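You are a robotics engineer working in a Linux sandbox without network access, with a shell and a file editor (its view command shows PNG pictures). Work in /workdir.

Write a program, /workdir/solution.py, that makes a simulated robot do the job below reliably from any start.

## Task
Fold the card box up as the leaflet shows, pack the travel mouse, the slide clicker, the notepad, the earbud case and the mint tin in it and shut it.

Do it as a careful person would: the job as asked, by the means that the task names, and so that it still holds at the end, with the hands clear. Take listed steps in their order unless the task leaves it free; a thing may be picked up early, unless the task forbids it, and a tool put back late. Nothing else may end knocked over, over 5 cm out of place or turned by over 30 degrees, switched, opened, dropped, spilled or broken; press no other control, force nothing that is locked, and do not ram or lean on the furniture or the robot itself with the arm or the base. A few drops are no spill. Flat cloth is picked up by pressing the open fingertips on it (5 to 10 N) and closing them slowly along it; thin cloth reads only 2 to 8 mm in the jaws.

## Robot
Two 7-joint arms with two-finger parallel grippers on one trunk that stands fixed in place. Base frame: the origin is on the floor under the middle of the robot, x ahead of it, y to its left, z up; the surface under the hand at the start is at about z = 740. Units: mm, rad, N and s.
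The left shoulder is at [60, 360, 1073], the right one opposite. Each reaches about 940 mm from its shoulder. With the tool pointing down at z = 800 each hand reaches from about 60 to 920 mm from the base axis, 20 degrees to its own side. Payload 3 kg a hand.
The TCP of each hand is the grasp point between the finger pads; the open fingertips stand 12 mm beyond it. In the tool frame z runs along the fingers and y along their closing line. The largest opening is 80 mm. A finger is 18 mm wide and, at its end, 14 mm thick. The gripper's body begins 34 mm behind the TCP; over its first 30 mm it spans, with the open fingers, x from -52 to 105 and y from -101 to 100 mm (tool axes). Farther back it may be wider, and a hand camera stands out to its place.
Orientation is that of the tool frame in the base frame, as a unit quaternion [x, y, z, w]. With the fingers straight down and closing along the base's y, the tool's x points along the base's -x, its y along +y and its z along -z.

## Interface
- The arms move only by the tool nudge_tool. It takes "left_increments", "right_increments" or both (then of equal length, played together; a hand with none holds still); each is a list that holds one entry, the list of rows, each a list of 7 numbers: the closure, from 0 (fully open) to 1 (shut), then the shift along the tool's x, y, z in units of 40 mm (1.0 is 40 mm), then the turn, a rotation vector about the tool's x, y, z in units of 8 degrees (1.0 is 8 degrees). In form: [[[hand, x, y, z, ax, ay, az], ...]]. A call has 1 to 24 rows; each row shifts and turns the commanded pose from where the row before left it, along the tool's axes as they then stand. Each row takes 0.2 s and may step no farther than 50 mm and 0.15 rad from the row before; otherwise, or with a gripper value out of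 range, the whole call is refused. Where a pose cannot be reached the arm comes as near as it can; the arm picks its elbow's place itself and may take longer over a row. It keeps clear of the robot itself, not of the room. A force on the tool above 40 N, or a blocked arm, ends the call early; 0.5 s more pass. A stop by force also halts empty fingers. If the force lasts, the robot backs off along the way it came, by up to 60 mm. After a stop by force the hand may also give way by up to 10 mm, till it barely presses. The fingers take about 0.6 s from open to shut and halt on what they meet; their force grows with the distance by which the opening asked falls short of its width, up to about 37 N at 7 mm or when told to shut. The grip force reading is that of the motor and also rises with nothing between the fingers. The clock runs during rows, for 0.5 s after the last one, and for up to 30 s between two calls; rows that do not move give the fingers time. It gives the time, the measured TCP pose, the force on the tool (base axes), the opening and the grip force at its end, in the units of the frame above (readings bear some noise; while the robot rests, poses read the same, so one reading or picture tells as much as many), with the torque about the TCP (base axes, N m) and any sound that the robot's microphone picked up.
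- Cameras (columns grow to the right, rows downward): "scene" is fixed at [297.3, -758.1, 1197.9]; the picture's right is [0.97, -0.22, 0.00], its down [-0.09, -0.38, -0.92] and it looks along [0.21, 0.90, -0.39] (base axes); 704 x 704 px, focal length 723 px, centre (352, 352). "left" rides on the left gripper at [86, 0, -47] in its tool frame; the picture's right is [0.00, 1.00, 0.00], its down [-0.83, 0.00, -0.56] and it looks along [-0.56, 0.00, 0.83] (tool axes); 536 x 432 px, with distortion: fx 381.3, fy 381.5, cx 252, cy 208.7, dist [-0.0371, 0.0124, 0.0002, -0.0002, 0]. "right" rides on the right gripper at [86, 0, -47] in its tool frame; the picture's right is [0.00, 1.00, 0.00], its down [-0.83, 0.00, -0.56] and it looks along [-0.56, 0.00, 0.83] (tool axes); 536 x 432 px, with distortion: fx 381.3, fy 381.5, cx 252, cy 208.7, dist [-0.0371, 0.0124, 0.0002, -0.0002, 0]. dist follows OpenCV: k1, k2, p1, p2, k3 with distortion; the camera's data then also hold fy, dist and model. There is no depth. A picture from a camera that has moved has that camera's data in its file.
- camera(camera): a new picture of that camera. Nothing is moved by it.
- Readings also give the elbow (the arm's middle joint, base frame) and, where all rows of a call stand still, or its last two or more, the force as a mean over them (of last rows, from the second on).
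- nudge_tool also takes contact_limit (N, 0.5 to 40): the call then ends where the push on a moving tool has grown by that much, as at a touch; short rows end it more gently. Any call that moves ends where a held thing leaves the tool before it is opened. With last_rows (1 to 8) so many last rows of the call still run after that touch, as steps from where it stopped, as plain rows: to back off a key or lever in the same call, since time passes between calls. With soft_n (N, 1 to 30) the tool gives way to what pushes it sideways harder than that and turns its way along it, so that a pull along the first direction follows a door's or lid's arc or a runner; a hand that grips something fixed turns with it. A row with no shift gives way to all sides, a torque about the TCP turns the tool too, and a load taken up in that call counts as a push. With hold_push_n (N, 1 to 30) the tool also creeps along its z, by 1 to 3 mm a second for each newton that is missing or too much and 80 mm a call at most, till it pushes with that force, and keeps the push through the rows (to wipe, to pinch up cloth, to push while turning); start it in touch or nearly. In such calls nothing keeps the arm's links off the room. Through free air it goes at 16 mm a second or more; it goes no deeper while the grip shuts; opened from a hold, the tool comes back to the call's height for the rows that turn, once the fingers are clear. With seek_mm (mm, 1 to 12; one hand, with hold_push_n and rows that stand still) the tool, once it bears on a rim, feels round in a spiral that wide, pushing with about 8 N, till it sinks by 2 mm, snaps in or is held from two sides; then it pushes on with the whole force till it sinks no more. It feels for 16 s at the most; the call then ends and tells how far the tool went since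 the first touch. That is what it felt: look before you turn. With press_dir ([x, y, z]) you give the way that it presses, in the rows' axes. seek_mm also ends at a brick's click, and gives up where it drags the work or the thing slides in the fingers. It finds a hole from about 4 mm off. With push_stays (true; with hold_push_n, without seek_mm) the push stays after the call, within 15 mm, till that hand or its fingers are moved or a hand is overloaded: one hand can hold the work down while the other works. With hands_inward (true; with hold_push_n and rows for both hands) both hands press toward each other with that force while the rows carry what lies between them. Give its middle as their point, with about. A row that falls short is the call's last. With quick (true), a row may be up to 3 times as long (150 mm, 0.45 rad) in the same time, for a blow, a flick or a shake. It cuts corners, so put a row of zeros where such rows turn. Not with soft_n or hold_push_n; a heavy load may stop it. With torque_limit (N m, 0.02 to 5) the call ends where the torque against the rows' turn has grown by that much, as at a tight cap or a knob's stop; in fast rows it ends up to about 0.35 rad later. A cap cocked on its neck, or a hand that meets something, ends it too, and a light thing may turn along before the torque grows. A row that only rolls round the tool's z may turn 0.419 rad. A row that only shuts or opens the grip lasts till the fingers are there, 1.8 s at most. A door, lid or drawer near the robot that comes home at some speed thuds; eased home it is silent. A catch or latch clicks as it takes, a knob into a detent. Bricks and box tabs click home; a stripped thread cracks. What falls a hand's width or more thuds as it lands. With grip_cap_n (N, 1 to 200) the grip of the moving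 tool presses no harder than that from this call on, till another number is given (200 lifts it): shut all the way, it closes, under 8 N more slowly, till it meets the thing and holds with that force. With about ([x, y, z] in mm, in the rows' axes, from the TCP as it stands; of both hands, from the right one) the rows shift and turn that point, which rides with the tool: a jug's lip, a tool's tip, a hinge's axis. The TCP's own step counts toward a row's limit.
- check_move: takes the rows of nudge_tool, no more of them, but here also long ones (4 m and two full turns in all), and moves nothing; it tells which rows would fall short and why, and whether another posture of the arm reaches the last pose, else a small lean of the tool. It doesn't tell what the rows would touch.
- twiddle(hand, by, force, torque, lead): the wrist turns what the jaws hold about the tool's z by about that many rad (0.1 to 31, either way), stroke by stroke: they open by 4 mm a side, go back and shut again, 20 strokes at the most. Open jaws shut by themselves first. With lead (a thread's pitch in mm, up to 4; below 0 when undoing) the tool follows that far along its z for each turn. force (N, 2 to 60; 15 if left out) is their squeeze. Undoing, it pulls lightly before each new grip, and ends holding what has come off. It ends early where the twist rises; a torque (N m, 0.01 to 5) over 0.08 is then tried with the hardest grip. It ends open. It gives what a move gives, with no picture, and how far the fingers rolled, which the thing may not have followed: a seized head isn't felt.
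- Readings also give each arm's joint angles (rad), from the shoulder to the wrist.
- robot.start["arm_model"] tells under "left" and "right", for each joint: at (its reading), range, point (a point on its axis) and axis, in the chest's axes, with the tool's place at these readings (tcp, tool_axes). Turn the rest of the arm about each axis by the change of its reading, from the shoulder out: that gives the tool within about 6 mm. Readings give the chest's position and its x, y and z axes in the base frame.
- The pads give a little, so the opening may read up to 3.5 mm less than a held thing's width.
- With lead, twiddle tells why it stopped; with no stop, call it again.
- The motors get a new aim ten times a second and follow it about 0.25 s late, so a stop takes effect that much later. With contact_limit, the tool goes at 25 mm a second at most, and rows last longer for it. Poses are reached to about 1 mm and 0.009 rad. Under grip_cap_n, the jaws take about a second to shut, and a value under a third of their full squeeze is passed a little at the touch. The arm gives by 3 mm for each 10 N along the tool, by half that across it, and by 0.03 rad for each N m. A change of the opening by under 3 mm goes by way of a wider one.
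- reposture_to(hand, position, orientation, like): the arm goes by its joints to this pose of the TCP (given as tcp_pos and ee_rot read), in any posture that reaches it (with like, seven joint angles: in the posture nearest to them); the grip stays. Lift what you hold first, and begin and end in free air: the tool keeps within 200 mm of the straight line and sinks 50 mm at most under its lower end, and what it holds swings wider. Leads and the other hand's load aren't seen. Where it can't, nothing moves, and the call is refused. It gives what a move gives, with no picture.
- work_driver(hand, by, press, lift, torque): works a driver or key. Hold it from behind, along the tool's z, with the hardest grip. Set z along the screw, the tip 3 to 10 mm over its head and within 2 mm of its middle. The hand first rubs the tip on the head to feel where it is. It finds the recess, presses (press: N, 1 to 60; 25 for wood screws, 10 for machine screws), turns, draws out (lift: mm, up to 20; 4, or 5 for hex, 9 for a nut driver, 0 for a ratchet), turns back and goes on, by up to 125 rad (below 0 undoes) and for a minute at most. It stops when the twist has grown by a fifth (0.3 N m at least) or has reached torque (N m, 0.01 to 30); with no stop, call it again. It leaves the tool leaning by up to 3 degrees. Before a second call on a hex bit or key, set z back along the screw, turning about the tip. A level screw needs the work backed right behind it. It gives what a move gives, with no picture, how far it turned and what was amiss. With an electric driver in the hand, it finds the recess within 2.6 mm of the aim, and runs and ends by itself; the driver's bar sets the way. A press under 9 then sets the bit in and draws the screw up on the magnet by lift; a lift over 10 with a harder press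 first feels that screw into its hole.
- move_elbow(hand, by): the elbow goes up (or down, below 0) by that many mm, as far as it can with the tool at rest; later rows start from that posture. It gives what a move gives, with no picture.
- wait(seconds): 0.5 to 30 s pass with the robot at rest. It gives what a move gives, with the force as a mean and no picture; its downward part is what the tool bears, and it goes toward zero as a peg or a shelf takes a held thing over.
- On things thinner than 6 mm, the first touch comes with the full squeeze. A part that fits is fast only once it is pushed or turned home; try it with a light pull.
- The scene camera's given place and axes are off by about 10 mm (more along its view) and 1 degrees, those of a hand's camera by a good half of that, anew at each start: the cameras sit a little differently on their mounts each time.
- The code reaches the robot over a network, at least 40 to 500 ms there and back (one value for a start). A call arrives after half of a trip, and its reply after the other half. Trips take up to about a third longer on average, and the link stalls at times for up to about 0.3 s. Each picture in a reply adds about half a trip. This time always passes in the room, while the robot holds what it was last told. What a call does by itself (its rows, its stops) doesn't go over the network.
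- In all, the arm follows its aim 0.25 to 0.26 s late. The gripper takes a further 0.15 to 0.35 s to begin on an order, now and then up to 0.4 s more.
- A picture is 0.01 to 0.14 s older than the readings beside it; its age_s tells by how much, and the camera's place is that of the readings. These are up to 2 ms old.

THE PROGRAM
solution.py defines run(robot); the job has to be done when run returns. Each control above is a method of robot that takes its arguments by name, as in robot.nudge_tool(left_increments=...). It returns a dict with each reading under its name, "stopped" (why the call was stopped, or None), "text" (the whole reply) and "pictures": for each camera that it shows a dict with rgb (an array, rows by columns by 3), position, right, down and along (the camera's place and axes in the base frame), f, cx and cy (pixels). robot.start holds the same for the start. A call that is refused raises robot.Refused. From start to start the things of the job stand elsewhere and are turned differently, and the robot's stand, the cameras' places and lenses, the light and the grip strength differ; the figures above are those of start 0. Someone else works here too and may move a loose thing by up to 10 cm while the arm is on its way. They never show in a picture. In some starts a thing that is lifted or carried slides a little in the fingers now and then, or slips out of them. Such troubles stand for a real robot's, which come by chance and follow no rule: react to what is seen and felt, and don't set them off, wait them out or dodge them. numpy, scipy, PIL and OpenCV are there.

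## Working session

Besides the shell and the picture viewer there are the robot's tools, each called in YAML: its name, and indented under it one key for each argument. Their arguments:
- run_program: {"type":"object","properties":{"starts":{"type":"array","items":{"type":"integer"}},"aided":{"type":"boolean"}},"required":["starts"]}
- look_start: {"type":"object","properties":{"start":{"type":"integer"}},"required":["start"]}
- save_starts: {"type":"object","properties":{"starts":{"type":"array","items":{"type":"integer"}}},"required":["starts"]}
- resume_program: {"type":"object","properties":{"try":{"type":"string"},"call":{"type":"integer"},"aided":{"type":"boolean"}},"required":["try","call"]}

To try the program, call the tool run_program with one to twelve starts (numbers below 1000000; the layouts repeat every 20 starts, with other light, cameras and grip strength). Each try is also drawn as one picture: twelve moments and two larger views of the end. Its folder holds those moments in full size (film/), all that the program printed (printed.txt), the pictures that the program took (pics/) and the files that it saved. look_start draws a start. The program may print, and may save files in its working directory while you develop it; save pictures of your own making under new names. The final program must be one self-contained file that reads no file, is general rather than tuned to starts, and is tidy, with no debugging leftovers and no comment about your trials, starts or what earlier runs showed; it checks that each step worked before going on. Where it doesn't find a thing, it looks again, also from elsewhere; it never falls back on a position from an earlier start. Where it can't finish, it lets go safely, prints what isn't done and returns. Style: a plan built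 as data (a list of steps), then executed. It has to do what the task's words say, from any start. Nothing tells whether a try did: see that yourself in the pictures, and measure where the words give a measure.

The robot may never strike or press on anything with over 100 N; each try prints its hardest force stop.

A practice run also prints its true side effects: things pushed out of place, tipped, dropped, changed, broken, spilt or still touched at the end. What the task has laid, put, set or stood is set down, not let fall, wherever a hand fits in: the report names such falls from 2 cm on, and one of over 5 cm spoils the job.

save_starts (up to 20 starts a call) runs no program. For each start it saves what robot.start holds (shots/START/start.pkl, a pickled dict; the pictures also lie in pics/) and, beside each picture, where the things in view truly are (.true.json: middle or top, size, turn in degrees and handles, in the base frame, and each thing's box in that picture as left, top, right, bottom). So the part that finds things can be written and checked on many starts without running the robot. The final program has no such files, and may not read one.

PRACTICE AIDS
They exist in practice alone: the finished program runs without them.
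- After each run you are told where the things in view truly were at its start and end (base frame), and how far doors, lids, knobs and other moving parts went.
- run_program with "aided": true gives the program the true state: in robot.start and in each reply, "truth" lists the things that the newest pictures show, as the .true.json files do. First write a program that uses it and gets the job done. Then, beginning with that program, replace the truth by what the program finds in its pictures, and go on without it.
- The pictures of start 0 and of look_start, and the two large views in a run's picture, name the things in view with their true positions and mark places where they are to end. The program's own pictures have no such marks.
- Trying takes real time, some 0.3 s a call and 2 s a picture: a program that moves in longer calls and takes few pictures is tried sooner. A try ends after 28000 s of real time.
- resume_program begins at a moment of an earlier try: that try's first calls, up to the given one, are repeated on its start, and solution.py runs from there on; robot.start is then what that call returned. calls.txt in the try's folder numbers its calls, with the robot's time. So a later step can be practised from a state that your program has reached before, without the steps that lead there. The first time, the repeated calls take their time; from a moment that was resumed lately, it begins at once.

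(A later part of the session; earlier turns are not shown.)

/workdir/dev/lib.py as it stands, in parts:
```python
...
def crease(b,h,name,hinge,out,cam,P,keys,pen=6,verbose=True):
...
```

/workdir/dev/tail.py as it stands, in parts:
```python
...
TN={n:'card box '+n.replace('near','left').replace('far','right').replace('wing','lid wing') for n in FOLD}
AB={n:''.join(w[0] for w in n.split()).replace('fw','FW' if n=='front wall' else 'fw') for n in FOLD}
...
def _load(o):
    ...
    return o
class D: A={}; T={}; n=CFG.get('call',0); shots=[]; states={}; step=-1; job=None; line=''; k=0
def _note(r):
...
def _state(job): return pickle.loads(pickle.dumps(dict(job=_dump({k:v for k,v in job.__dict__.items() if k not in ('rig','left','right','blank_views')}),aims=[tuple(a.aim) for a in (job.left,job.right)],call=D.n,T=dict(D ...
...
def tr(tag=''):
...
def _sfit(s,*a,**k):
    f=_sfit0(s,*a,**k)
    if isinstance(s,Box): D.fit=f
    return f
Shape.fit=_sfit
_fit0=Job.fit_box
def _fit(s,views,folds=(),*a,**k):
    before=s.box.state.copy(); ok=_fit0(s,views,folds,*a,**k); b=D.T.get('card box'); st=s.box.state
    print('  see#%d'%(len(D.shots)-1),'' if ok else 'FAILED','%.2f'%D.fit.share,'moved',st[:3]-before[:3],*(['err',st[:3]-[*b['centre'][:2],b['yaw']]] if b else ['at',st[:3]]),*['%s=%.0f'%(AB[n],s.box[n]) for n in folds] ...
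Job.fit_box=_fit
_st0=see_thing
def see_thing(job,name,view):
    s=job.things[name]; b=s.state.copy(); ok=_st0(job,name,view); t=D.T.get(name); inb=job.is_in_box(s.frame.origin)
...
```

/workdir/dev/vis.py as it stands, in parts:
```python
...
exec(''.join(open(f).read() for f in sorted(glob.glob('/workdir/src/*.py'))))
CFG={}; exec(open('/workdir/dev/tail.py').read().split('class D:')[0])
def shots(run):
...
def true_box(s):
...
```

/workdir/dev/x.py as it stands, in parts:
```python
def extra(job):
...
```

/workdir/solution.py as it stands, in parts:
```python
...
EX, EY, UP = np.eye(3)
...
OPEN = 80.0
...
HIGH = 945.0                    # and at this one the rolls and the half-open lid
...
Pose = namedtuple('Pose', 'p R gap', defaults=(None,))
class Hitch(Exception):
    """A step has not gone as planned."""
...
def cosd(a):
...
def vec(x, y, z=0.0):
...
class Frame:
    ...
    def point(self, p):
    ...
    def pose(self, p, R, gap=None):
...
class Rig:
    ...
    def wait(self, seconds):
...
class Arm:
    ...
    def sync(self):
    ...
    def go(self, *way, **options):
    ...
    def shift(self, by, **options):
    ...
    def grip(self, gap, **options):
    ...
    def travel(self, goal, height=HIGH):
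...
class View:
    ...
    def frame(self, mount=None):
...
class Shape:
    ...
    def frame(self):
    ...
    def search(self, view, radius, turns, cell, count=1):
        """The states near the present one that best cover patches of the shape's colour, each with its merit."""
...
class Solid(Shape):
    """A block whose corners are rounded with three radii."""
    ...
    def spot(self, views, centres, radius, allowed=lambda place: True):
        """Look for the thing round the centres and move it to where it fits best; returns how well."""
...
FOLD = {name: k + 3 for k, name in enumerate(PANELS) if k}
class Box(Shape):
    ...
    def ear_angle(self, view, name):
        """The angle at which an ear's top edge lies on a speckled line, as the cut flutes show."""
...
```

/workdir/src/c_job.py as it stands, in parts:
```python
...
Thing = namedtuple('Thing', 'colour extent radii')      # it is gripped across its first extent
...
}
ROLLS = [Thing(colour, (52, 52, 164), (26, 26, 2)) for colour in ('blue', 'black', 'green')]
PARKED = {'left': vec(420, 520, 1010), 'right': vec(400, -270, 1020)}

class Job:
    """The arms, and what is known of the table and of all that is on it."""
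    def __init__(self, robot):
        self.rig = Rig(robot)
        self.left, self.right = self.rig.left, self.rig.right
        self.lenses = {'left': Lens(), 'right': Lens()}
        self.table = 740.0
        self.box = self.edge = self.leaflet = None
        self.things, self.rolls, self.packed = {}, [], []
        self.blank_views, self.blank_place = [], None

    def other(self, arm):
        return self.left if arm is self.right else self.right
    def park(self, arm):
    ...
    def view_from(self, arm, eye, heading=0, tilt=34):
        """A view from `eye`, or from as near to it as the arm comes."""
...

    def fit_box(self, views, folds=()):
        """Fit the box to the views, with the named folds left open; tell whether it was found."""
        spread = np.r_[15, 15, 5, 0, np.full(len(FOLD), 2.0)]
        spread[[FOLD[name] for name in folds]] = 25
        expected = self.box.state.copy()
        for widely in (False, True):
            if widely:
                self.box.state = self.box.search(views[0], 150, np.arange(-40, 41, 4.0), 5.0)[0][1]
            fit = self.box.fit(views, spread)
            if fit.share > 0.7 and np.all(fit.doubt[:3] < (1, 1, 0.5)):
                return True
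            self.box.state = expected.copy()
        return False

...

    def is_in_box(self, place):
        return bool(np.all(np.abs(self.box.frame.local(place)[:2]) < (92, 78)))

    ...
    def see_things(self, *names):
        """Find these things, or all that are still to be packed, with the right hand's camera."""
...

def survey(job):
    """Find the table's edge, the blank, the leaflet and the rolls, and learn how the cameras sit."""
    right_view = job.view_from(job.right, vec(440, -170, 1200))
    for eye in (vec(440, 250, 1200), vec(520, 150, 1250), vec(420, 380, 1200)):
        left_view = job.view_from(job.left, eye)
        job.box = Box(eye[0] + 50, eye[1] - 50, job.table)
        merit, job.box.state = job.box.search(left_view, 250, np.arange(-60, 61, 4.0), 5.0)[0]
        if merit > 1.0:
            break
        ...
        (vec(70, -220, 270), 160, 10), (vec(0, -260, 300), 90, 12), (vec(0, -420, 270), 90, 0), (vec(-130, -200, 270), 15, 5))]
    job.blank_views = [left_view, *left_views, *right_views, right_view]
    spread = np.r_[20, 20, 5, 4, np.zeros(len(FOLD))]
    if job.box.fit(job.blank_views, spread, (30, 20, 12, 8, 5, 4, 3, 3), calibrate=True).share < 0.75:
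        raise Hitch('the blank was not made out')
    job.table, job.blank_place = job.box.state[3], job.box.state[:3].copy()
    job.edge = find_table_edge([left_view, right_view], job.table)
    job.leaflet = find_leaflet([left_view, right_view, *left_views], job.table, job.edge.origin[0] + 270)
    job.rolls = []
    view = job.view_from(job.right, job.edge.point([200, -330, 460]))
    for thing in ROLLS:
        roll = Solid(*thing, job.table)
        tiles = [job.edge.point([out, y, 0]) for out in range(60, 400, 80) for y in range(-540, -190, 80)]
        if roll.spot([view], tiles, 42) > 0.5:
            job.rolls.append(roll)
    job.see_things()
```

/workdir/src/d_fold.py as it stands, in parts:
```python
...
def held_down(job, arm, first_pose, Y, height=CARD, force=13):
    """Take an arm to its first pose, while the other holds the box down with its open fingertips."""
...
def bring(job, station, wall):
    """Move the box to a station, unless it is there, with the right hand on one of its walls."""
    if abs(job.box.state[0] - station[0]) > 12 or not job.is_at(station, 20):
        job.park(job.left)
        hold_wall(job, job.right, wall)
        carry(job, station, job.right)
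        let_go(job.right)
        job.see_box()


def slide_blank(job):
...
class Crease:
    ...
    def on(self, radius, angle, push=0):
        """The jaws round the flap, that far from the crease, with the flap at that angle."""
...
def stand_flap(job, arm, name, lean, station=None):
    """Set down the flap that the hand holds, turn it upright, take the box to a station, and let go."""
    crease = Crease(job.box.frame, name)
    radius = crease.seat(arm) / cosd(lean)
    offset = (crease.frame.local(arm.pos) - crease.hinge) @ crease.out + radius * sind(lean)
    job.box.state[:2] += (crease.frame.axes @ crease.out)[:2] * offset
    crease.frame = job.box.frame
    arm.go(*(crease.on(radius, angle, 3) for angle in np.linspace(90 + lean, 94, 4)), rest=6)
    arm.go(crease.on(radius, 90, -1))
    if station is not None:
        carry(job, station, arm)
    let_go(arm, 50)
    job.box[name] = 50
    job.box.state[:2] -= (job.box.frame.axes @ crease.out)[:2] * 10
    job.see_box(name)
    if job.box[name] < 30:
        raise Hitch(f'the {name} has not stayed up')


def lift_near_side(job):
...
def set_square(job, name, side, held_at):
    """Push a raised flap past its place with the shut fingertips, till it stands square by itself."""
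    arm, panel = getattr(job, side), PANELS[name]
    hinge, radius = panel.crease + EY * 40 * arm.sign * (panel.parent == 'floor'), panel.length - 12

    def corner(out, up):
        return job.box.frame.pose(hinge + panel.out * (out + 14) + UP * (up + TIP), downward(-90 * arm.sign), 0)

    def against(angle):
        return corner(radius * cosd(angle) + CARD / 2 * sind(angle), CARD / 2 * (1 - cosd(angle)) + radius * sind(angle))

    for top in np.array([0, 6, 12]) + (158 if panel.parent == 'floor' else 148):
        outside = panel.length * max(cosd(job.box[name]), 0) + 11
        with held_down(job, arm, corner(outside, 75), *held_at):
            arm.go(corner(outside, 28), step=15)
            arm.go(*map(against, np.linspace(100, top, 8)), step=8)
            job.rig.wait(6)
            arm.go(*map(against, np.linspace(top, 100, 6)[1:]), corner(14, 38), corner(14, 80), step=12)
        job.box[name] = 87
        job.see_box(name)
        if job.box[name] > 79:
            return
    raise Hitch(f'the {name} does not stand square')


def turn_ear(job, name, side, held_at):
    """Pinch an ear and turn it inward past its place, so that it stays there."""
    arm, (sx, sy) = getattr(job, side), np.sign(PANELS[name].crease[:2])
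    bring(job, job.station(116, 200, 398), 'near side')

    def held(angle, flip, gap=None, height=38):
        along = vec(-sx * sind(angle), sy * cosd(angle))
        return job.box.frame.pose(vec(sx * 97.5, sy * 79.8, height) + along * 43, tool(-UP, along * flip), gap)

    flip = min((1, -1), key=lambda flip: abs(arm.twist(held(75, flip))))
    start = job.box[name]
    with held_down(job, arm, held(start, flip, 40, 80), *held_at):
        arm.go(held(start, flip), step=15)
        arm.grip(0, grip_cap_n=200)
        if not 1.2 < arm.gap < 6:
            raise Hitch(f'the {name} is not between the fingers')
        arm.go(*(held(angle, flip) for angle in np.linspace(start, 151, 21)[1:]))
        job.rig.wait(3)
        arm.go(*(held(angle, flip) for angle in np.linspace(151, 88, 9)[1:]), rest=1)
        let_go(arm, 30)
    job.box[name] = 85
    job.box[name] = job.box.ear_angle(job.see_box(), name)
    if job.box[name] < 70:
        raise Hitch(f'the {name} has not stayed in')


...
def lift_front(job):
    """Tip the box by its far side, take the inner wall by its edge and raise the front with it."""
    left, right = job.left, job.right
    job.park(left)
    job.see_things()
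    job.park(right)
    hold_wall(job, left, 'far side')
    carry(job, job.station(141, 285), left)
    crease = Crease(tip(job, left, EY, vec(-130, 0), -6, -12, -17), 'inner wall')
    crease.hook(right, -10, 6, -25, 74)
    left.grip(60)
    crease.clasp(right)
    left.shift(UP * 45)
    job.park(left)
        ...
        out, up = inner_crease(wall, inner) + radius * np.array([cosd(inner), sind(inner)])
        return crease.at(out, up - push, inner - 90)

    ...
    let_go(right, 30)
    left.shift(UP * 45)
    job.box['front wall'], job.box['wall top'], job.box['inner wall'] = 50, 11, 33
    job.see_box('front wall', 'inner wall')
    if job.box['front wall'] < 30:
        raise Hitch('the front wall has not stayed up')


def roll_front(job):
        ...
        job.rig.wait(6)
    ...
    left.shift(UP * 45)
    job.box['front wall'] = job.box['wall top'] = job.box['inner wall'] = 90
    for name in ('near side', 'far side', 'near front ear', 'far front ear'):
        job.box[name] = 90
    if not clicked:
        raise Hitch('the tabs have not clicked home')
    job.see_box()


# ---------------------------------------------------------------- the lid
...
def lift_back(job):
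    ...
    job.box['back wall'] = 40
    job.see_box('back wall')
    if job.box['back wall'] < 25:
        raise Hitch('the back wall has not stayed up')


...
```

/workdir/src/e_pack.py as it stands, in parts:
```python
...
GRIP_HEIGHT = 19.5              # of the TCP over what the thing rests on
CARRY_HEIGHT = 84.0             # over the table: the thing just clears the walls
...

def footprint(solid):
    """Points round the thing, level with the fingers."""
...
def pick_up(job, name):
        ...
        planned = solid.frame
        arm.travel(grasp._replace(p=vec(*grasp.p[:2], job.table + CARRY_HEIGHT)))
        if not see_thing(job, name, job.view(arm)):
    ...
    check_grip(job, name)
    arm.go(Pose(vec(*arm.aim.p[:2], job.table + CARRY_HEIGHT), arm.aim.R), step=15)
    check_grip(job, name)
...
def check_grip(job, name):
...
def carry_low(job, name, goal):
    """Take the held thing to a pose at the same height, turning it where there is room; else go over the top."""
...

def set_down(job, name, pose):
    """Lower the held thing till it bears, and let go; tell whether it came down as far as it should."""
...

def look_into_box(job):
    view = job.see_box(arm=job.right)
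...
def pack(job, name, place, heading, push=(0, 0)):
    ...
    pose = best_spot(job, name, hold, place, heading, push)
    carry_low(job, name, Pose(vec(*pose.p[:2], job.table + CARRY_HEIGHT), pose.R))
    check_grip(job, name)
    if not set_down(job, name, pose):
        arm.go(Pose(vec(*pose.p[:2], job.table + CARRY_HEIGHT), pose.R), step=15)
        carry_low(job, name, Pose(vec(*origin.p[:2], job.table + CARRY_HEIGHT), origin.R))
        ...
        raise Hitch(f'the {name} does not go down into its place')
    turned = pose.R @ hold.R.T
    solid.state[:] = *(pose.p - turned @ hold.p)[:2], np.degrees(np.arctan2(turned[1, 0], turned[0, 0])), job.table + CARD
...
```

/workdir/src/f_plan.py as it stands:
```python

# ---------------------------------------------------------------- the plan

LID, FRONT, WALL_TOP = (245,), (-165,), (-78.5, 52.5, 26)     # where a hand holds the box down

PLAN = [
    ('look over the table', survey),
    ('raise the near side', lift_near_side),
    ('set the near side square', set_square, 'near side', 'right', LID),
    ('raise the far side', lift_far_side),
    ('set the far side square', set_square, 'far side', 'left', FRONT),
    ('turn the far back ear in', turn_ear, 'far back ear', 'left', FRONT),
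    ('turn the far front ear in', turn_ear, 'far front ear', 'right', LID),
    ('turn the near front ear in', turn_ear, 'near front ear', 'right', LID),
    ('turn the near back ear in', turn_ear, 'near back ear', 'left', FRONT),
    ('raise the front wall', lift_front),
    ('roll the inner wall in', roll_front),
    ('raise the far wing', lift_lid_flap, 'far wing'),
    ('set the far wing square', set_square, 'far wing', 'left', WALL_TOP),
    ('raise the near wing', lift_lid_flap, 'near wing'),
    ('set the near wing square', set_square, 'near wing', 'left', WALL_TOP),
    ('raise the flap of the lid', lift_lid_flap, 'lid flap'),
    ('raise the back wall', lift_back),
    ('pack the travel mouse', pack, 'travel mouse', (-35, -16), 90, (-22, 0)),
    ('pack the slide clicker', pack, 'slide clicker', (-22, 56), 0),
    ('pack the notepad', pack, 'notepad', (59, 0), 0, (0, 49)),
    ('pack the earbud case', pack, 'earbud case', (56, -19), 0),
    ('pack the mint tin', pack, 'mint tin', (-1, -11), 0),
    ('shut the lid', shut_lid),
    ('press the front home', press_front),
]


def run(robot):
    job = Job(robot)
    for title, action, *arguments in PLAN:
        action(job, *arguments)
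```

View /workdir/pics/t.png

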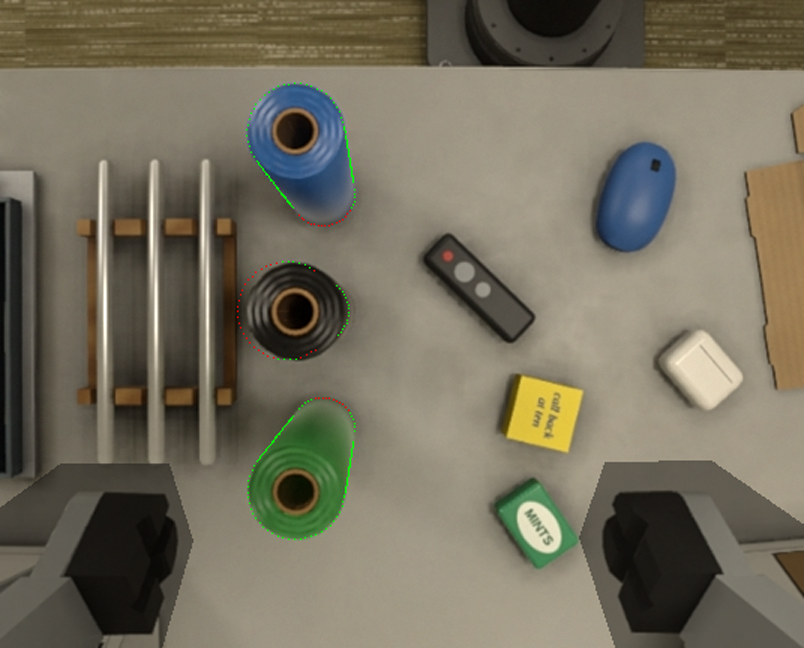

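```bash
cd /workdir && python3 - <<'EOF'
p='src/c_job.py'; s=open(p).read()
s=s.replace("""ROLLS = [Thing(colour, (52, 52, 164), (26, 26, 2)) for colour in ('blue', 'black', 'green')]
""","""ROLL = (52, 52, 164), (26, 26, 2)
STAGES = {                      # folds that move together, and the angles at which they may be found
    ('front wall', 'wall top', 'inner wall'): [(0, 0, 0), (0, 10, 35), (50, 11, 33), (66, 23, 93), (90, 90, 90)],
    ('back wall', 'lid', 'lid flap'): [(0, 0, 50), (42, 0, 50), (55, 20, 55), (70, 50, 60), (90, 80, 60), (90, 90, 90)],
}
""")
old=s[s.index("    def fit_box(self"):s.index("    def is_in_box")]
s=s.replace(old,'''    def fit_box(self, view, panel=None):
        """Fit the box to a view, with the fold of the named panel left open; tell whether it was found."""
        box = self.box
        folds = next((group for group in STAGES if panel in group[:2]), (panel,) * bool(panel))
        angles = [FOLD[name] for name in folds]
        spread = np.r_[15, 15, 5, 0, np.full(len(FOLD), 2.0)]
        spread[angles] = 25
        believed = box.state.copy()
        for widely in (False, True):
            start = box.search(view, 150, np.arange(-40, 41, 4.0), 5.0)[0][1] if widely else believed
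            fits = []
            for k, stage in enumerate([believed[angles]] + STAGES.get(folds, [0, 50, 88] * len(folds))):
                box.state = start.copy()
                box.state[angles] = stage
                fit = box.fit([view], spread)
                if fit.share > 0.7 and np.all(fit.doubt[:3] < (1, 1, 0.5)):
                    fits.append((fit.share + 0.02 * (k == 0), box.state))
            box.state = max(fits, key=lambda pair: pair[0], default=(0, believed.copy()))[1]
            if fits:
                return True
        return False

    def see_box(self, panel=None, arm=None):
        """Look at the box and measure a panel's fold, if need be from several places; returns the view."""
        arm, ear = arm or self.left, 'ear' in (panel or '').split()
        self.park(self.other(arm))
        middle = self.box.frame.point([0, 60, 0])
        for offset, heading, tilt in ((vec(-25, 0, 370), 0, 30), (vec(0, 120, 400), -90, 20), (vec(-40, 40, 470), 0, 30)):
            if arm is self.right:
                offset = offset * (1, -1, 1) - 50 * EY
            view = self.view_from(arm, middle + offset, heading * arm.sign, tilt)
            if self.fit_box(view, None if ear else panel):
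                if ear:
                    self.box[panel] = self.box.ear_angle(view, panel)
                return view
        raise Hitch('the box is not where or as it should be')

''')
old=s[s.index("    job.rolls = []\n"):s.index("    job.see_things()\n")]
s=s.replace(old,"    job.rolls = find_rolls(job)\n")
s=s.replace('''def survey(job):''','''def find_rolls(job):
    """The rolls that stand in a row beside the things; the black one, which shows poorly, is between the others."""
    blue, black, green = (Solid(colour, *ROLL, job.table) for colour in ('blue', 'black', 'green'))
    tiles = [job.edge.point([out, y, 0]) for out in range(60, 400, 80) for y in range(-540, -190, 80)]
    for y in (-330, -430, -240):
        view = job.view_from(job.right, job.edge.point([200, y, 460]))
        found = [roll for roll in (blue, green) if roll.spot([view], tiles, 42) > 0.5]
        if len(found) == 2:
            black.state = (blue.state + green.state) / 2
            return [blue, black, green]
    return found


def survey(job):''')
open(p,'w').write(s)

p='src/d_fold.py'; s=open(p).read()
s=s.replace("""    job.box.state[:2] -= (job.box.frame.axes @ crease.out)[:2] * 10
    job.see_box(name)
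    if job.box[name] < 30:
        raise Hitch(f'the {name} has not stayed up')
""","""    job.box.state[:2] -= (job.box.frame.axes @ crease.out)[:2] * 10
""")
s=s.replace("""        job.see_box(name)
        if job.box[name] > 79:
            return
    raise Hitch(f'the {name} does not stand square')
""","""        job.see_box(name)
        if job.box[name] > 79:
            return
""")
old=s[s.index("    for top in np.array([0, 6, 12])"):s.index("def turn_ear")]
s=s.replace(old,'''    top = (158 if panel.parent == 'floor' else 148) + 5 * min(job.hitches, 2)
    outside = panel.length * max(cosd(job.box[name]), 0) + 11
    with held_down(job, arm, corner(outside, 75), *held_at):
        arm.go(corner(outside, 28), step=15)
        arm.go(*map(against, np.linspace(100, top, 8)), step=8)
        job.rig.wait(6)
        arm.go(*map(against, np.linspace(top, 100, 6)[1:]), corner(14, 38), corner(14, 80), step=12)
    job.box[name] = 87


''')
s=s.replace("""    job.box[name] = job.box.ear_angle(job.see_box(), name)
    if job.box[name] < 70:
        raise Hitch(f'the {name} has not stayed in')
""","")
s=s.replace("""    job.see_box('front wall', 'inner wall')
    if job.box['front wall'] < 30:
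        raise Hitch('the front wall has not stayed up')
""","")
s=s.replace("""    job.box['front wall'] = job.box['wall top'] = job.box['inner wall'] = 90
    for name in ('near side', 'far side', 'near front ear', 'far front ear'):
        job.box[name] = 90
    if not clicked:
        raise Hitch('the tabs have not clicked home')
    job.see_box()
""","""    if not clicked:
        raise Hitch('the tabs have not clicked home')
    for name in ('front wall', 'wall top', 'inner wall', 'near side', 'far side', 'near front ear', 'far front ear'):
        job.box[name] = 90
""")
s=s.replace("""    job.see_box('back wall')
    if job.box['back wall'] < 25:
        raise Hitch('the back wall has not stayed up')
""","")
s=s.replace("""        job.box[name] = 90
    job.see_box()


def press_front""","""        job.box[name] = 90


def press_front""")
s=s.replace("""    job.see_box()
    back = job.box['back wall']
""","""    job.see_box('back wall')
    back = job.box['back wall']
""")
open(p,'w').write(s)

p='src/c_job.py'; s=open(p).read()
s=s.replace("""        self.blank_views, self.blank_place = [], None
""","""        self.blank_views, self.blank_place = [], None
        self.hitches = 0                # in the present step
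""")
open(p,'w').write(s)

p='src/e_pack.py'; s=open(p).read()
old=s[s.index("def set_down("):s.index("def look_into_box")]
s=s.replace(old,'''def lower(arm, pose):
    """Lower the held thing till it bears; tell whether the hand came down to about this pose."""
    if not arm.go(Pose(pose.p + 18 * UP, pose.R), step=6, contact_limit=5):
        arm.go(Pose(pose.p - 4 * UP, pose.R), step=3, contact_limit=3)
    return arm.pos[2] < pose.p[2] + 14


def leave(arm, gap):
    arm.grip(gap, rest=1, grip_cap_n=200)
    arm.shift(65 * UP, step=15)


''')
old=s[s.index("    if not set_down(job, name, pose):"):s.index("    turned = pose.R")]
s=s.replace(old,'''    if not lower(arm, pose):
        arm.go(aloft(job, pose), step=15)
        carry_low(job, name, aloft(job, origin))
        lower(arm, origin)
        leave(arm, origin.gap)
        raise Hitch(f'the {name} does not go down into its place')
    check_grip(job, name)
    leave(arm, pose.gap)
''')
s=s.replace("carry_low(job, name, Pose(vec(*pose.p[:2], job.table + CARRY_HEIGHT), pose.R))","carry_low(job, name, aloft(job, pose))")
s=s.replace("arm.go(Pose(vec(*arm.aim.p[:2], job.table + CARRY_HEIGHT), arm.aim.R), step=15)","arm.go(aloft(job, arm.aim), step=15)")
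s=s.replace("arm.travel(grasp._replace(p=vec(*grasp.p[:2], job.table + CARRY_HEIGHT)))","arm.travel(aloft(job, grasp)._replace(gap=grasp.gap))")
s=s.replace('''def footprint(solid):''','''def aloft(job, pose):
    return Pose(vec(*pose.p[:2], job.table + CARRY_HEIGHT), pose.R)


def footprint(solid):''')
s=s.replace("""    arm.go(Pose(vec(*pose.p[:2], job.table + CARRY_HEIGHT), pose.R), step=15)""","""    arm.go(aloft(job, pose), step=15)""")
open(p,'w').write(s)

open('src/f_plan.py','w').write('''

# ---------------------------------------------------------------- the plan

# A step is done when its action has run and its panel, if it names one, is seen folded beyond the least angle.
Step = namedtuple('Step', 'title action arguments panel least', defaults=((), None, None))
LID, FRONT, WALL_TOP = (245,), (-165,), (-78.5, 52.5, 26)       # where a hand holds the box down
TRIES = 5

PLAN = [
    Step('look over the table', survey),
    Step('raise the near side', lift_near_side, (), 'near side', 30),
    Step('set the near side square', set_square, ('near side', 'right', LID), 'near side', 79),
    Step('raise the far side', lift_far_side, (), 'far side', 30),
    Step('set the far side square', set_square, ('far side', 'left', FRONT), 'far side', 79),
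    Step('turn the far back ear in', turn_ear, ('far back ear', 'left', FRONT), 'far back ear', 70),
    Step('turn the far front ear in', turn_ear, ('far front ear', 'right', LID), 'far front ear', 70),
    Step('turn the near front ear in', turn_ear, ('near front ear', 'right', LID), 'near front ear', 70),
    Step('turn the near back ear in', turn_ear, ('near back ear', 'left', FRONT), 'near back ear', 70),
    Step('raise the front wall', lift_front, (), 'front wall', 30),
    Step('roll the inner wall in', roll_front, (), 'wall top', 60),
    Step('raise the far wing', lift_lid_flap, ('far wing',), 'far wing', 30),
    Step('set the far wing square', set_square, ('far wing', 'left', WALL_TOP), 'far wing', 82),
    Step('raise the near wing', lift_lid_flap, ('near wing',), 'near wing', 30),
    Step('set the near wing square', set_square, ('near wing', 'left', WALL_TOP), 'near wing', 82),
    Step('raise the flap of the lid', lift_lid_flap, ('lid flap',), 'lid flap', 30),
    Step('raise the back wall', lift_back, (), 'back wall', 25),
    Step('pack the travel mouse', pack, ('travel mouse', (-35, -16), 90, (-22, 0))),
    Step('pack the slide clicker', pack, ('slide clicker', (-22, 56), 0)),
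    Step('pack the notepad', pack, ('notepad', (59, 0), 0, (0, 49))),
    Step('pack the earbud case', pack, ('earbud case', (56, -19), 0)),
    Step('pack the mint tin', pack, ('mint tin', (-1, -11), 0)),
    Step('shut the lid', shut_lid, (), 'lid', 80),
    Step('press the front home', press_front, (), 'lid', 80),
]


def clear_hands(job):
    """Set down whatever a hand holds, open it and take it away."""
    for arm in (job.right, job.left):
        arm.sync()
        if arm.aim.gap == 0 and arm.gap > 1.2:
            with suppress(Hitch):
                arm.shift(UP * min(job.table + GRIP_HEIGHT - 4 - arm.pos[2], 0), step=4, contact_limit=4)
            with suppress(Hitch):
                arm.grip(min(arm.gap + (8 if arm.gap > 20 else 30), OPEN), rest=1, grip_cap_n=200)
    for arm in (job.right, job.left):
        if arm.pos[2] < HIGH - 20:
            with suppress(Hitch):
                arm.shift(-arm.aim.R[:, 2] * 50, step=10)
    for arm in (job.right, job.left):
        with suppress(Hitch):
            job.park(arm)


def attempt(job, step):
    """Carry out a step and check it; raises Hitch if it has not worked."""
    step.action(job, *step.arguments)
    if step.panel:
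        job.see_box(step.panel)
        if job.box[step.panel] < step.least:
            raise Hitch(f'the {step.panel} stands at only {job.box[step.panel]:.0f} degrees')


def step_after_hitch(job, index):
    """Let go, see how things stand, and tell with which step to go on."""
    clear_hands(job)
    step = PLAN[index]
    if index == 0:
        return index
    job.see_box(step.panel)
    if step.action is lift_front or step.action is roll_front:
        return index - (step.action is roll_front and job.box['front wall'] < 30)
    for k, other in enumerate(PLAN[:index + 1]):
        if step.panel and other.panel == step.panel and job.box[step.panel] < other.least:
            return k
    return index + (step.panel is not None and step.action is not press_front)


def execute(job, index=0):
    """Work through the plan; returns the steps that are not done."""
    hitches, failed = [0] * len(PLAN), False
    while index < len(PLAN) and hitches[index] < TRIES:
        try:
            if failed:
                index, failed = step_after_hitch(job, index), False
            else:
                job.hitches = hitches[index]
                attempt(job, PLAN[index])
                index += 1
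        except Exception as hitch:
            print(f'{PLAN[index].title}: {hitch}')
            hitches[index] += 1
            failed = True
    return PLAN[index:]


def run(robot):
    job = Job(robot)
    undone = execute(job)
    clear_hands(job)
    print('Not done: ' + '; '.join(step.title for step in undone) if undone else 'The box is packed and shut.')
''')

p='dev/tail.py'; s=open(p).read()
old=s[s.index("_fit0=Job.fit_box"):s.index("_st0=see_thing")]
s=s.replace(old,'''_fit0=Job.fit_box
def _fit(s,view,panel=None):
    before=s.box.state.copy(); D.fits=[]; ok=_fit0(s,view,panel); b=D.T.get('card box'); st=s.box.state; sh=[f for f in D.fits]
    err=st[:3]-[*b['centre'][:2],b['yaw']] if b else np.zeros(3); n=panel
    print('  see#%d'%(len(D.shots)-1),'' if ok else 'FAILED',*['%.2f'%x for x in sh],'moved',(st[:3]-before[:3]).round().astype(int),*(['ERR',err] if np.abs(err).max()>2 else []),*(['%s=%.0f'%(AB[n],s.box[n]),'(%.0f)'%D.T[TN[n]]['now'] if TN[n] in D.T else ''] if n else []),'|',angles(True)); return ok
Job.fit_box=_fit
''')
s=s.replace("if isinstance(s,Box): D.fit=f","if isinstance(s,Box): D.fit=f; D.fits.append(f.share)").replace("line=''; k=0","line=''; k=0; fits=[]")
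s=s[:s.index("def run(robot):")]+'''_at0=attempt
class Done(BaseException): pass
def attempt(job,step):
    k=PLAN.index(step); D.step=k
    if not job.hitches: D.states[k]=_state(job)
    if k>CFG.get('last',99): raise Done
    print(k,step.title,'call',D.n,'t=%.0f'%job.rig.last['t'],*(['box',job.box.state[:3].round().astype(int)] if job.box else []))
    try: _at0(job,step)
    except Hitch as e:
        print('HITCH',D.n,[(f.name,f.lineno) for f in traceback.extract_tb(e.__traceback__)][2:5]); job.box and tr()
        if not CFG.get('retry',1): print(e); raise Done
        raise
    except Exception: print('BUG',traceback.format_exc()[-900:]); raise Done
    if k==0: print('  table %.1f edge %.1f'%(job.table,job.edge.origin[0]),job.edge.axes[1,0].round(3),'leaf',job.leaflet.origin[:2],'rolls',len(job.rolls),'fit %.2f'%D.fit.share,'things err',max([np.abs(s.state[:2]-D.T[n]['centre'][:2]).max().round(1) for n,s in job.things.items() if n in D.T]+[0]))
def run(robot):
    job=D.job=Job(robot); _note(robot.start); t0=time.time()
    if CFG.get('state'):
        st=pickle.loads(base64.b64decode(CFG['state'])); job.__dict__.update(_load(st['job'])); D.T={**st['T'],**D.T}
        job.left.aim,job.right.aim=(Pose(*a) for a in st['aims'])
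    try:
        if 'extra' in globals(): extra(job)
        else:
            undone=execute(job,CFG.get('first',0)); clear_hands(job); print('UNDONE',[s.title for s in undone[:1]])
    except Done: pass
    except Exception: print(traceback.format_exc()[-900:])
    print('end t=%.0f real %.0f table %.1f'%(job.rig.last['t'],time.time()-t0,job.table),angles())
    pickle.dump(D.shots,open('shots.pkl','wb')); pickle.dump(D.states,open('states.pkl','wb'))
'''
open(p,'w').write(s)
EOF
grep -n "ROLLS" src/*.py dev/*.py; python3 dev/build.py && python3 -m pyflakes solution.py 2>&1 | head; python3 - <<'EOF'
exec(open('/workdir/dev/vis.py').read())
for run,ks in (('062',None),('063',[14,15]),('060',None)):
  S=shots(run)
  for k in ks or range(len(S)):
    s=S[k]; j=object.__new__(Job); j.__dict__.update(s['job']); step=int(s['tag'].split('/')[0])
    if s['side']!='left': continue
    panel=PLAN[step].panel if run!='063' and step<17 else 'lid'
    t0=time.time(); ok=j.fit_box(s['v'],panel); tb=true_box(s)
    print(run,s['tag'],panel,ok,'%.1fs'%(time.time()-t0),[(n,round(j.box[n]),round(tb[n])) for n in FOLD if abs(j.box[n]-tb[n])>6 or n==panel])
EOF
```

```text
dev/g_test.py:10:    for o,th in zip((106,201,296),ROLLS):
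python3.13: No module named pyflakes
062 10/272 l wall top True 0.4s [('wall top', 63, 81), ('inner wall', 90, 98)]
062 11/293 l far wing True 0.2s [('wall top', 89, 79), ('inner wall', 90, 100), ('far wing', 51, 50)]
062 12/305 l far wing True 0.2s [('wall top', 88, 80), ('inner wall', 90, 99), ('far wing', 66, 64)]
062 12/318 l far wing True 0.2s [('wall top', 88, 80), ('inner wall', 90, 99), ('far wing', 87, 85)]
062 13/340 l near wing True 0.2s [('wall top', 87, 78), ('inner wall', 90, 101), ('near wing', 51, 49)]
062 14/353 l near wing True 0.2s [('wall top', 87, 80), ('inner wall', 90, 100), ('near wing', 51, 49)]
062 14/366 l near wing True 0.2s [('inner wall', 90, 97), ('near wing', 74, 73)]
062 14/379 l near wing True 0.2s [('inner wall', 90, 97), ('near wing', 91, 90)]
062 15/401 l lid flap True 0.2s [('inner wall', 90, 100), ('lid flap', 51, 49), ('near front ear', 83, 90), ('far front ear', 83, 90)]
062 16/421 l back wall True 0.4s [('wall top', 85, 77), ('inner wall', 90, 102), ('back wall', 44, 42), ('far front ear', 84, 90)]
062 17/424 l lid True 0.4s [('wall top', 84, 77), ('inner wall', 90, 102), ('lid', -1, 0)]
062 17/452 l lid True 0.4s [('wall top', 89, 76), ('inner wall', 90, 103), ('lid', 79, 93), ('lid flap', 70, 88)]
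063 22/514 l lid True 0.4s [('inner wall', 90, 102), ('lid', -2, 0), ('near front ear', 83, 90)]
063 22/542 l lid True 0.4s [('wall top', 89, 75), ('inner wall', 90, 104), ('lid', 79, 93), ('lid flap', 71, 88)]
060 9/236 l front wall True 0.4s [('front wall', 52, 49)]
060 10/265 l wall top True 0.7s [('front wall', 41, 66), ('wall top', 0, 23), ('inner wall', 0, 93)]
```

```bash
cd /workdir && python3 - <<'EOF'
p='src/c_job.py'; s=open(p).read()
s=s.replace("fits.append((fit.share + 0.02 * (k == 0), box.state))","fits.append((fit.share + 0.03 * (k == 0), box.state))")
s=s.replace("""            if fits:
                return True
        return False
""","""            if fits:
                if box['front wall'] > 82:              # it stands so only when the inner wall has locked it
                    box['wall top'] = box['inner wall'] = 90
                return True
        return False
""")
s=s.replace("""        for offset, heading, tilt in ((vec(-25, 0, 370), 0, 30), (vec(0, 120, 400), -90, 20), (vec(-40, 40, 470), 0, 30)):
""","""        for offset, heading, tilt in ASLANT if panel == 'lid' else OVERHEAD:
""")
s=s.replace("""PARKED = {""","""OVERHEAD = (vec(-25, 0, 370), 0, 30), (vec(0, 120, 400), -90, 20), (vec(-40, 40, 470), 0, 30)     # views of the box
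ASLANT = (vec(200, -20, 290), -175, 0), (vec(170, 90, 330), -150, 0), (vec(-170, 30, 300), -15, 0)
PARKED = {""")
s=s.replace("if panel in group[:2])","if panel in group[:2])")
open(p,'w').write(s)

p='src/d_fold.py'; s=open(p).read()
s=s.replace("""    if not clicked:
        raise Hitch('the tabs have not clicked home')
""","")
open(p,'w').write(s)

p='src/f_plan.py'; s=open(p).read()
s=s.replace("roll_front, (), 'wall top', 60)","roll_front, (), 'front wall', 82)")
s=s.replace("""    if step.action is lift_front or step.action is roll_front:
        return index - (step.action is roll_front and job.box['front wall'] < 30)
""","")
s=s.replace("shut_lid, (), 'lid', 80)","shut_lid, (), 'lid', 84)").replace("press_front, (), 'lid', 80)","press_front, (), 'lid', 84)")
open(p,'w').write(s)
EOF
python3 dev/build.py
```

```text
(no output)
```

run_program:
  starts: [0,1,2,3,5,6,9,11,12,14,16,19]
  aided: true

```text
start 0: the program ran to its end; ended at 306 s after 193 calls; force stops 0; side effects: none; picture: runs/064_start0/film.png
truly, at the start (base frame, mm): card box middle [408.0, 200.0, 741.0], turned 5.0 degrees; travel mouse middle [330.0, -77.0, 754.0], turned -62.0 degrees; card box inside top [407.0, 201.0, 743.0], turned 5.0 degrees; slide clicker middle [443.0, -216.0, 749.0], turned 157.0 degrees; notepad middle [320.0, -202.0, 750.0], turned -15.0 degrees; earbud case middle [676.0, -76.0, 751.0], turned 56.0 degrees; mint tin middle [521.0, -29.0, 749.0], turned 162.0 degrees; box leaflet middle [702.0, 209.0, 873.0], turned -81.0 degrees; green bag roll middle [545.0, -325.0, 822.0], turned -90.0 degrees; card box right side middle [528.0, 209.0, 741.0], turned to 0.0 degrees (shut 90.0, open 0.0); card box right front ear middle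 [537.0, 102.0, 741.0], turned to -0.0 degrees (shut 90.0, open 0.0); black bag roll middle [450.0, -325.0, 822.0], turned -90.0 degrees; card box right back ear middle [520.0, 315.0, 741.0], turned to 0.0 degrees (shut 90.0, open 0.0); card box front wall middle [416.0, 94.0, 741.0], turned to -0.0 degrees (shut 90.0, open 0.0); card box wall top middle [418.0, 66.0, 741.0], turned to -0.0 degrees (shut 90.0, open 0.0); card box back wall middle [399.0, 306.0, 741.0], turned to -0.0 degrees (shut 90.0, open 0.0)
truly, at the end (base frame, mm): card box middle [408.0, 200.0, 741.0], turned 5.0 degrees; travel mouse middle [330.0, -77.0, 754.0], turned -62.0 degrees; card box inside top [407.0, 201.0, 743.0], turned 5.0 degrees; slide clicker middle [443.0, -216.0, 749.0], turned 157.0 degrees; notepad middle [320.0, -202.0, 750.0], turned -15.0 degrees; earbud case middle [676.0, -76.0, 751.0], turned 56.0 degrees; mint tin middle [521.0, -29.0, 749.0], turned 162.0 degrees; blue bag roll middle [355.0, -325.0, 822.0], turned -90.0 degrees; black bag roll middle [450.0, -325.0, 822.0], turned -90.0 degrees; green bag roll middle [545.0, -325.0, 822.0], turned -90.0 degrees; card box lid flap middle [383.0, 502.0, 741.0], turned to 0.0 degrees (shut 90.0, open 0.0); card box lid middle [391.0, 406.0, 741.0], turned to 0.0 degrees (shut 90.0, open 0.0); card box right lid wing middle [501.0, 418.0, 741.0], turned to 0.0 degrees (shut 90.0, open 0.0); rod middle [450.0, -414.0, 760.0], turned -90.0 degrees; rod middle [450.0, -454.0, 760.0], turned -90.0 degrees; card box left lid wing middle [280.0, 401.0, 741.0], turned to 0.0 degrees (shut 90.0, open 0.0)
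truly, parts that move: card box right side turns from 90 (shut) to 0 (open) degrees: 0 at the start, 0 to 0 on the way, 0 at the end; card box right front ear turns from 90 (shut) to 0 (open) degrees: -0 at the start, -0 to -0 on the way, -0 at the end; card box right back ear turns from 90 (shut) to 0 (open) degrees: 0 at the start, 0 to 0 on the way, 0 at the end; card box front wall turns from 90 (shut) to 0 (open) degrees: -0 at the start, -0 to -0 on the way, -0 at the end; card box wall top turns from 90 (shut) to 0 (open) degrees: -0 at the start, -0 to -0 on the way, -0 at the end; card box back wall turns from 90 (shut) to 0 (open) degrees: -0 at the start, -0 to -0 on the way, -0 at the end; card box right lid wing turns from 90 (shut) to 0 (open) degrees: 0 at the start, 0 to 0 on the way, 0 at the end; card box left side turns from 90 (shut) to 0 (open) degrees: 0 at the start, 0 to 0 on the way, 0 at the end
0 look over the table call 0 t=0
HITCH 36 [('survey', 864), ('see_things', 810)]
    . 36  box 1,1,1,1,0 
look over the table: not found: earbud case
0 look over the table call 37 t=59 box [407 199   4]
HITCH 74 [('survey', 864), ('see_things', 810)]
    . 74  box 1,1,2,1,0 
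look over the table: not found: earbud case
0 look over the table call 75 t=120 box [407 199   4]
HITCH 114 [('survey', 864), ('see_things', 810)]
    . 114  box 1,1,2,1,0 
look over the table: not found: earbud case
0 look over the table call 115 t=181 box [407 199   4]
HITCH 152 [('survey', 864), ('see_things', 810)]
    . 152  box 1,1,1,0,0 
look over the table: not found: earbud case
0 look over the table call 153 t=239 box [407 199   5]
HITCH 192 [('survey', 864), ('see_things', 810)]
    . 192  box 1,1,2,1,0 
look over the table: not found: earbud case
UNDONE ['look over the table']
end t=306 real 300 table 739.3

start 1: the program ran to its end; ended at 1246 s after 565 calls; force stops 3, the hardest at 42 N; side effects: none; picture: runs/064_start1/film.png
truly, at the start (base frame, mm): card box middle [503.0, 71.0, 741.0], turned -2.0 degrees; travel mouse middle [437.0, -222.0, 754.0], turned 96.0 degrees; card box inside top [503.0, 72.0, 743.0], turned -2.0 degrees; slide clicker middle [481.0, -319.0, 749.0], turned -73.0 degrees; notepad middle [589.0, -280.0, 750.0], turned -7.0 degrees; earbud case middle [548.0, -168.0, 751.0], turned 71.0 degrees; mint tin middle [671.0, -349.0, 749.0], turned -72.0 degrees; blue bag roll middle [405.0, -475.0, 822.0], turned -90.0 degrees; black bag roll middle [500.0, -475.0, 822.0], turned -90.0 degrees; green bag roll middle [595.0, -475.0, 822.0], turned -90.0 degrees; box leaflet middle [785.0, -15.0, 873.0], turned -90.0 degrees; rod middle [500.0, -564.0, 760.0], turned -90.0 degrees; rod middle [500.0, -604.0, 760.0], turned -90.0 degrees; card box right side middle [624.0, 66.0, 741.0], turned to 0.0 degrees (shut 90.0, open 0.0); rod rest middle [500.0, -605.0, 751.0], turned 0.0 degrees;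 card box right front ear middle [620.0, -41.0, 741.0], turned to -0.0 degrees (shut 90.0, open 0.0)
truly, at the end (base frame, mm): card box middle [408.0, 7.0, 741.0], turned 0.0 degrees; blue bag roll middle [405.0, -475.0, 822.0], turned -90.0 degrees; black bag roll middle [500.0, -475.0, 822.0], turned -90.0 degrees; card box wall top middle [409.0, -71.0, 791.0], turned to 88.9 degrees (shut 90.0, open 0.0); card box front wall middle [409.0, -75.0, 766.0], turned to 89.5 degrees (shut 90.0, open 0.0); card box inner wall middle [409.0, -68.0, 767.0], turned to 91.7 degrees (shut 90.0, open 0.0); card box lid flap middle [409.0, -64.0, 764.0], turned to 84.6 degrees (shut 90.0, open 0.0); green bag roll middle [595.0, -475.0, 822.0], turned -90.0 degrees; card box lid middle [408.0, 13.0, 787.0], turned to 93.7 degrees (shut 90.0, open 0.0); card box left side middle [312.0, 6.0, 766.0], turned to 89.5 degrees (shut 90.0, open 0.0); card box left lid wing middle [316.0, 10.0, 768.0], turned to 87.9 degrees (shut 90.0, open 0.0); card box right side middle [505.0, 8.0, 766.0], turned to 89.5 degrees (shut 90.0, open 0.0); card box right lid wing middle [501.0, 11.0, 768.0], turned to 87.9 degrees (shut 90.0, open 0.0); rod middle [500.0, -564.0, 760.0], turned -90.0 degrees; card box back wall middle [408.0, 89.0, 766.0], turned to 88.7 degrees (shut 90.0, open 0.0); rod rest middle [500.0, -605.0, 751.0], turned 0.0 degrees
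truly, parts that move: card box right side turns from 90 (shut) to 0 (open) degrees: 0 at the start, 0 to 146.3 on the way, 89.5 at the end; card box right front ear turns from 90 (shut) to 0 (open) degrees: -0 at the start, -22.9 to 149.4 on the way, 89.6 at the end; card box right back ear turns from 90 (shut) to 0 (open) degrees: 0 at the start, -23.2 to 148.1 on the way, 89.5 at the end; card box inner wall turns from 90 (shut) to 0 (open) degrees: -0 at the start, -0 to 124.9 on the way, 91.7 at the end; card box front wall turns from 90 (shut) to 0 (open) degrees: -0 at the start, -0.4 to 91.1 on the way, 89.5 at the end; card box wall top turns from 90 (shut) to 0 (open) degrees: -0 at the start, -0.2 to 88.9 on the way, 88.9 at the end; card box back wall turns from 90 (shut) to 0 (open) degrees: -0 at the start, -4.1 to 90.6 on the way, 88.7 at the end; card box left front ear turns from 90 (shut) to 0 (open) degrees: -0 at the start, -29.1 to 149.4 on the way, 89.6 at the end

15 raise the flap of the lid call 390 t=862 box [455   8  -1]
  see#39  0.95 0.93 0.95 0.85 moved [-1  9  0] lf=57 (49) | wt83 iw96 lf49
16 raise the back wall call 412 t=903 box [436  -5   1]
  see#40  0.91 0.53 0.91 0.63 0.20 0.76 0.75 moved [0 3 0] bw=44 (43) | wt81 iw98 bw43
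17 pack the travel mouse call 431 t=955 box [411  12   1]
  thing#41 travel mouse  0.87 moved [-4.3  0.3 -1.1] err [-2.5 -0.1] tilt 0 z 754.0
  see#42  0.90 moved [2 1 0] ERR [2.  0.7 0.6] | 
  thing#42 travel mouse  1.00 moved [3.  0.8 0.2] err [ 1.2 -0.4] tilt 0 z 757.0 in box [-34.  -15.8]
  see#43  0.89 moved [0 0 0] | 
  thing#43 travel mouse  0.98 moved [ 0.4 -1.1  0.2] err [ 1.6 -0.7] tilt 0 z 757.0 in box [-56.5 -16.9]
18 pack the slide clicker call 454 t=999 box [413  13   1]
  thing#44 slide clicker  0.77 moved [-0.9  1.2 -0.7] err [0.7 0.3] tilt 0 z 749.0
  see#45  0.92 moved [0 3 0] ERR [2.4 1.7 0.6] | bw37
  thing#45 slide clicker  0.86 moved [-1.  -0.2  0.3] err [ 1.4 -0.7] tilt 0 z 752.0 in box [-23.4  52.8]
19 pack the notepad call 467 t=1024 box [413  16   1]
  thing#46 notepad  1.00 moved [-1.  -0.4 -0.2] err [ 0.2 -0.7] tilt 0 z 750.0
  see#47  0.87 moved [-1  0  0] ERR [1.4 2.1 0.6] | 
  thing#47 notepad  0.84 moved [3.4 2.4 0. ] err [ 1.8 -0.3] tilt 0 z 753.0 in box [63.4  1.9]
  see#48  0.90 moved [0 0 0] ERR [1.3 2.5 0.7] | 
  thing#48 notepad  0.98 moved [ 2.2  0.1 -0.3] err [ 1.4 -0.2] tilt 0 z 753.0 in box [65.7 48.6]
20 pack the earbud case call 490 t=1073 box [412  16   1]
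  thing#49 earbud case  0.96 moved [-0.7  0.2 -0. ] err [ 0.8 -0.1] tilt 0 z 751.0
  see#50  0.92 moved [0 0 0] ERR [1.2 2.3 0.7] | 
  thing#50 earbud case  0.97 moved [ 0.8  0.2 -0. ] err [ 1.4 -0.6] tilt 0 z 754.0 in box [ 57.  -21.6]
21 pack the mint tin call 505 t=1106 box [412  16   1]
  thing#51 mint tin  1.00 moved [-0.6  0.1  1.4] err [ 1.1 -0.7] tilt 0 z 749.0
  see#52  0.90 moved [ 0 -6  0] | 
  thing#52 mint tin  0.90 moved [ 3.9 -6.6  0.3] err [ 1.3 -1.3] tilt 0 z 752.0 in box [  3.2 -17.3]
22 shut the lid call 518 t=1131 box [412  10   1]
  see#53  0.93 0.64 0.93 0.64 0.42 0.76 0.78 moved [-1 -1  0] bw=39 (37) | 
  see#54  0.94 0.71 0.77 0.71 0.77 0.95 0.94 moved [-3 -1  0] l=85 (92) | bw90 l92 lf87 nbe90 fbe90 fw88
23 press the front home call 551 t=1199 box [408   7   1]
  see#55  0.93 0.72 0.74 0.56 0.69 0.93 0.85 moved [0 1 0] l=86 (94) | wt89 iw92 lf85
UNDONE []
end t=1246 real 1214 table 740.1 FW90 wt89 iw92 bw89 l94 lf85 ns90 nfe90 nbe90 nw88 fs90 ffe90 fbe90 fw88

start 2: the program ran to its end; ended at 652 s after 316 calls; force stops 3, the hardest at 45 N; side effects: none; picture: runs/064_start2/film.png
truly, at the start (base frame, mm): card box middle [589.0, 266.0, 741.0], turned -25.0 degrees; travel mouse middle [456.0, -20.0, 754.0], turned 1.0 degrees; card box inside top [590.0, 268.0, 743.0], turned -25.0 degrees; slide clicker middle [491.0, -183.0, 749.0], turned 109.0 degrees; notepad middle [629.0, -151.0, 750.0], turned -101.0 degrees; earbud case middle [726.0, -125.0, 751.0], turned -173.0 degrees; mint tin middle [665.0, -5.0, 749.0], turned 152.0 degrees; black bag roll middle [600.0, -275.0, 822.0], turned -90.0 degrees; blue bag roll middle [505.0, -275.0, 822.0], turned -90.0 degrees; green bag roll middle [695.0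, -275.0, 822.0], turned -90.0 degrees; rod middle [600.0, -364.0, 760.0], turned -90.0 degrees; rod middle [600.0, -404.0, 760.0], turned -90.0 degrees; rod rest middle [600.0, -405.0, 751.0], turned 0.0 degrees; rod middle [600.0, -444.0, 760.0], turned -90.0 degrees; card box back wall middle [634.0, 362.0, 741.0], turned to -0.0 degrees (shut 90.0, open 0.0); card box left side middle [479.0, 317.0, 741.0], turned to 0.0 degrees (shut 90.0, open 0.0)
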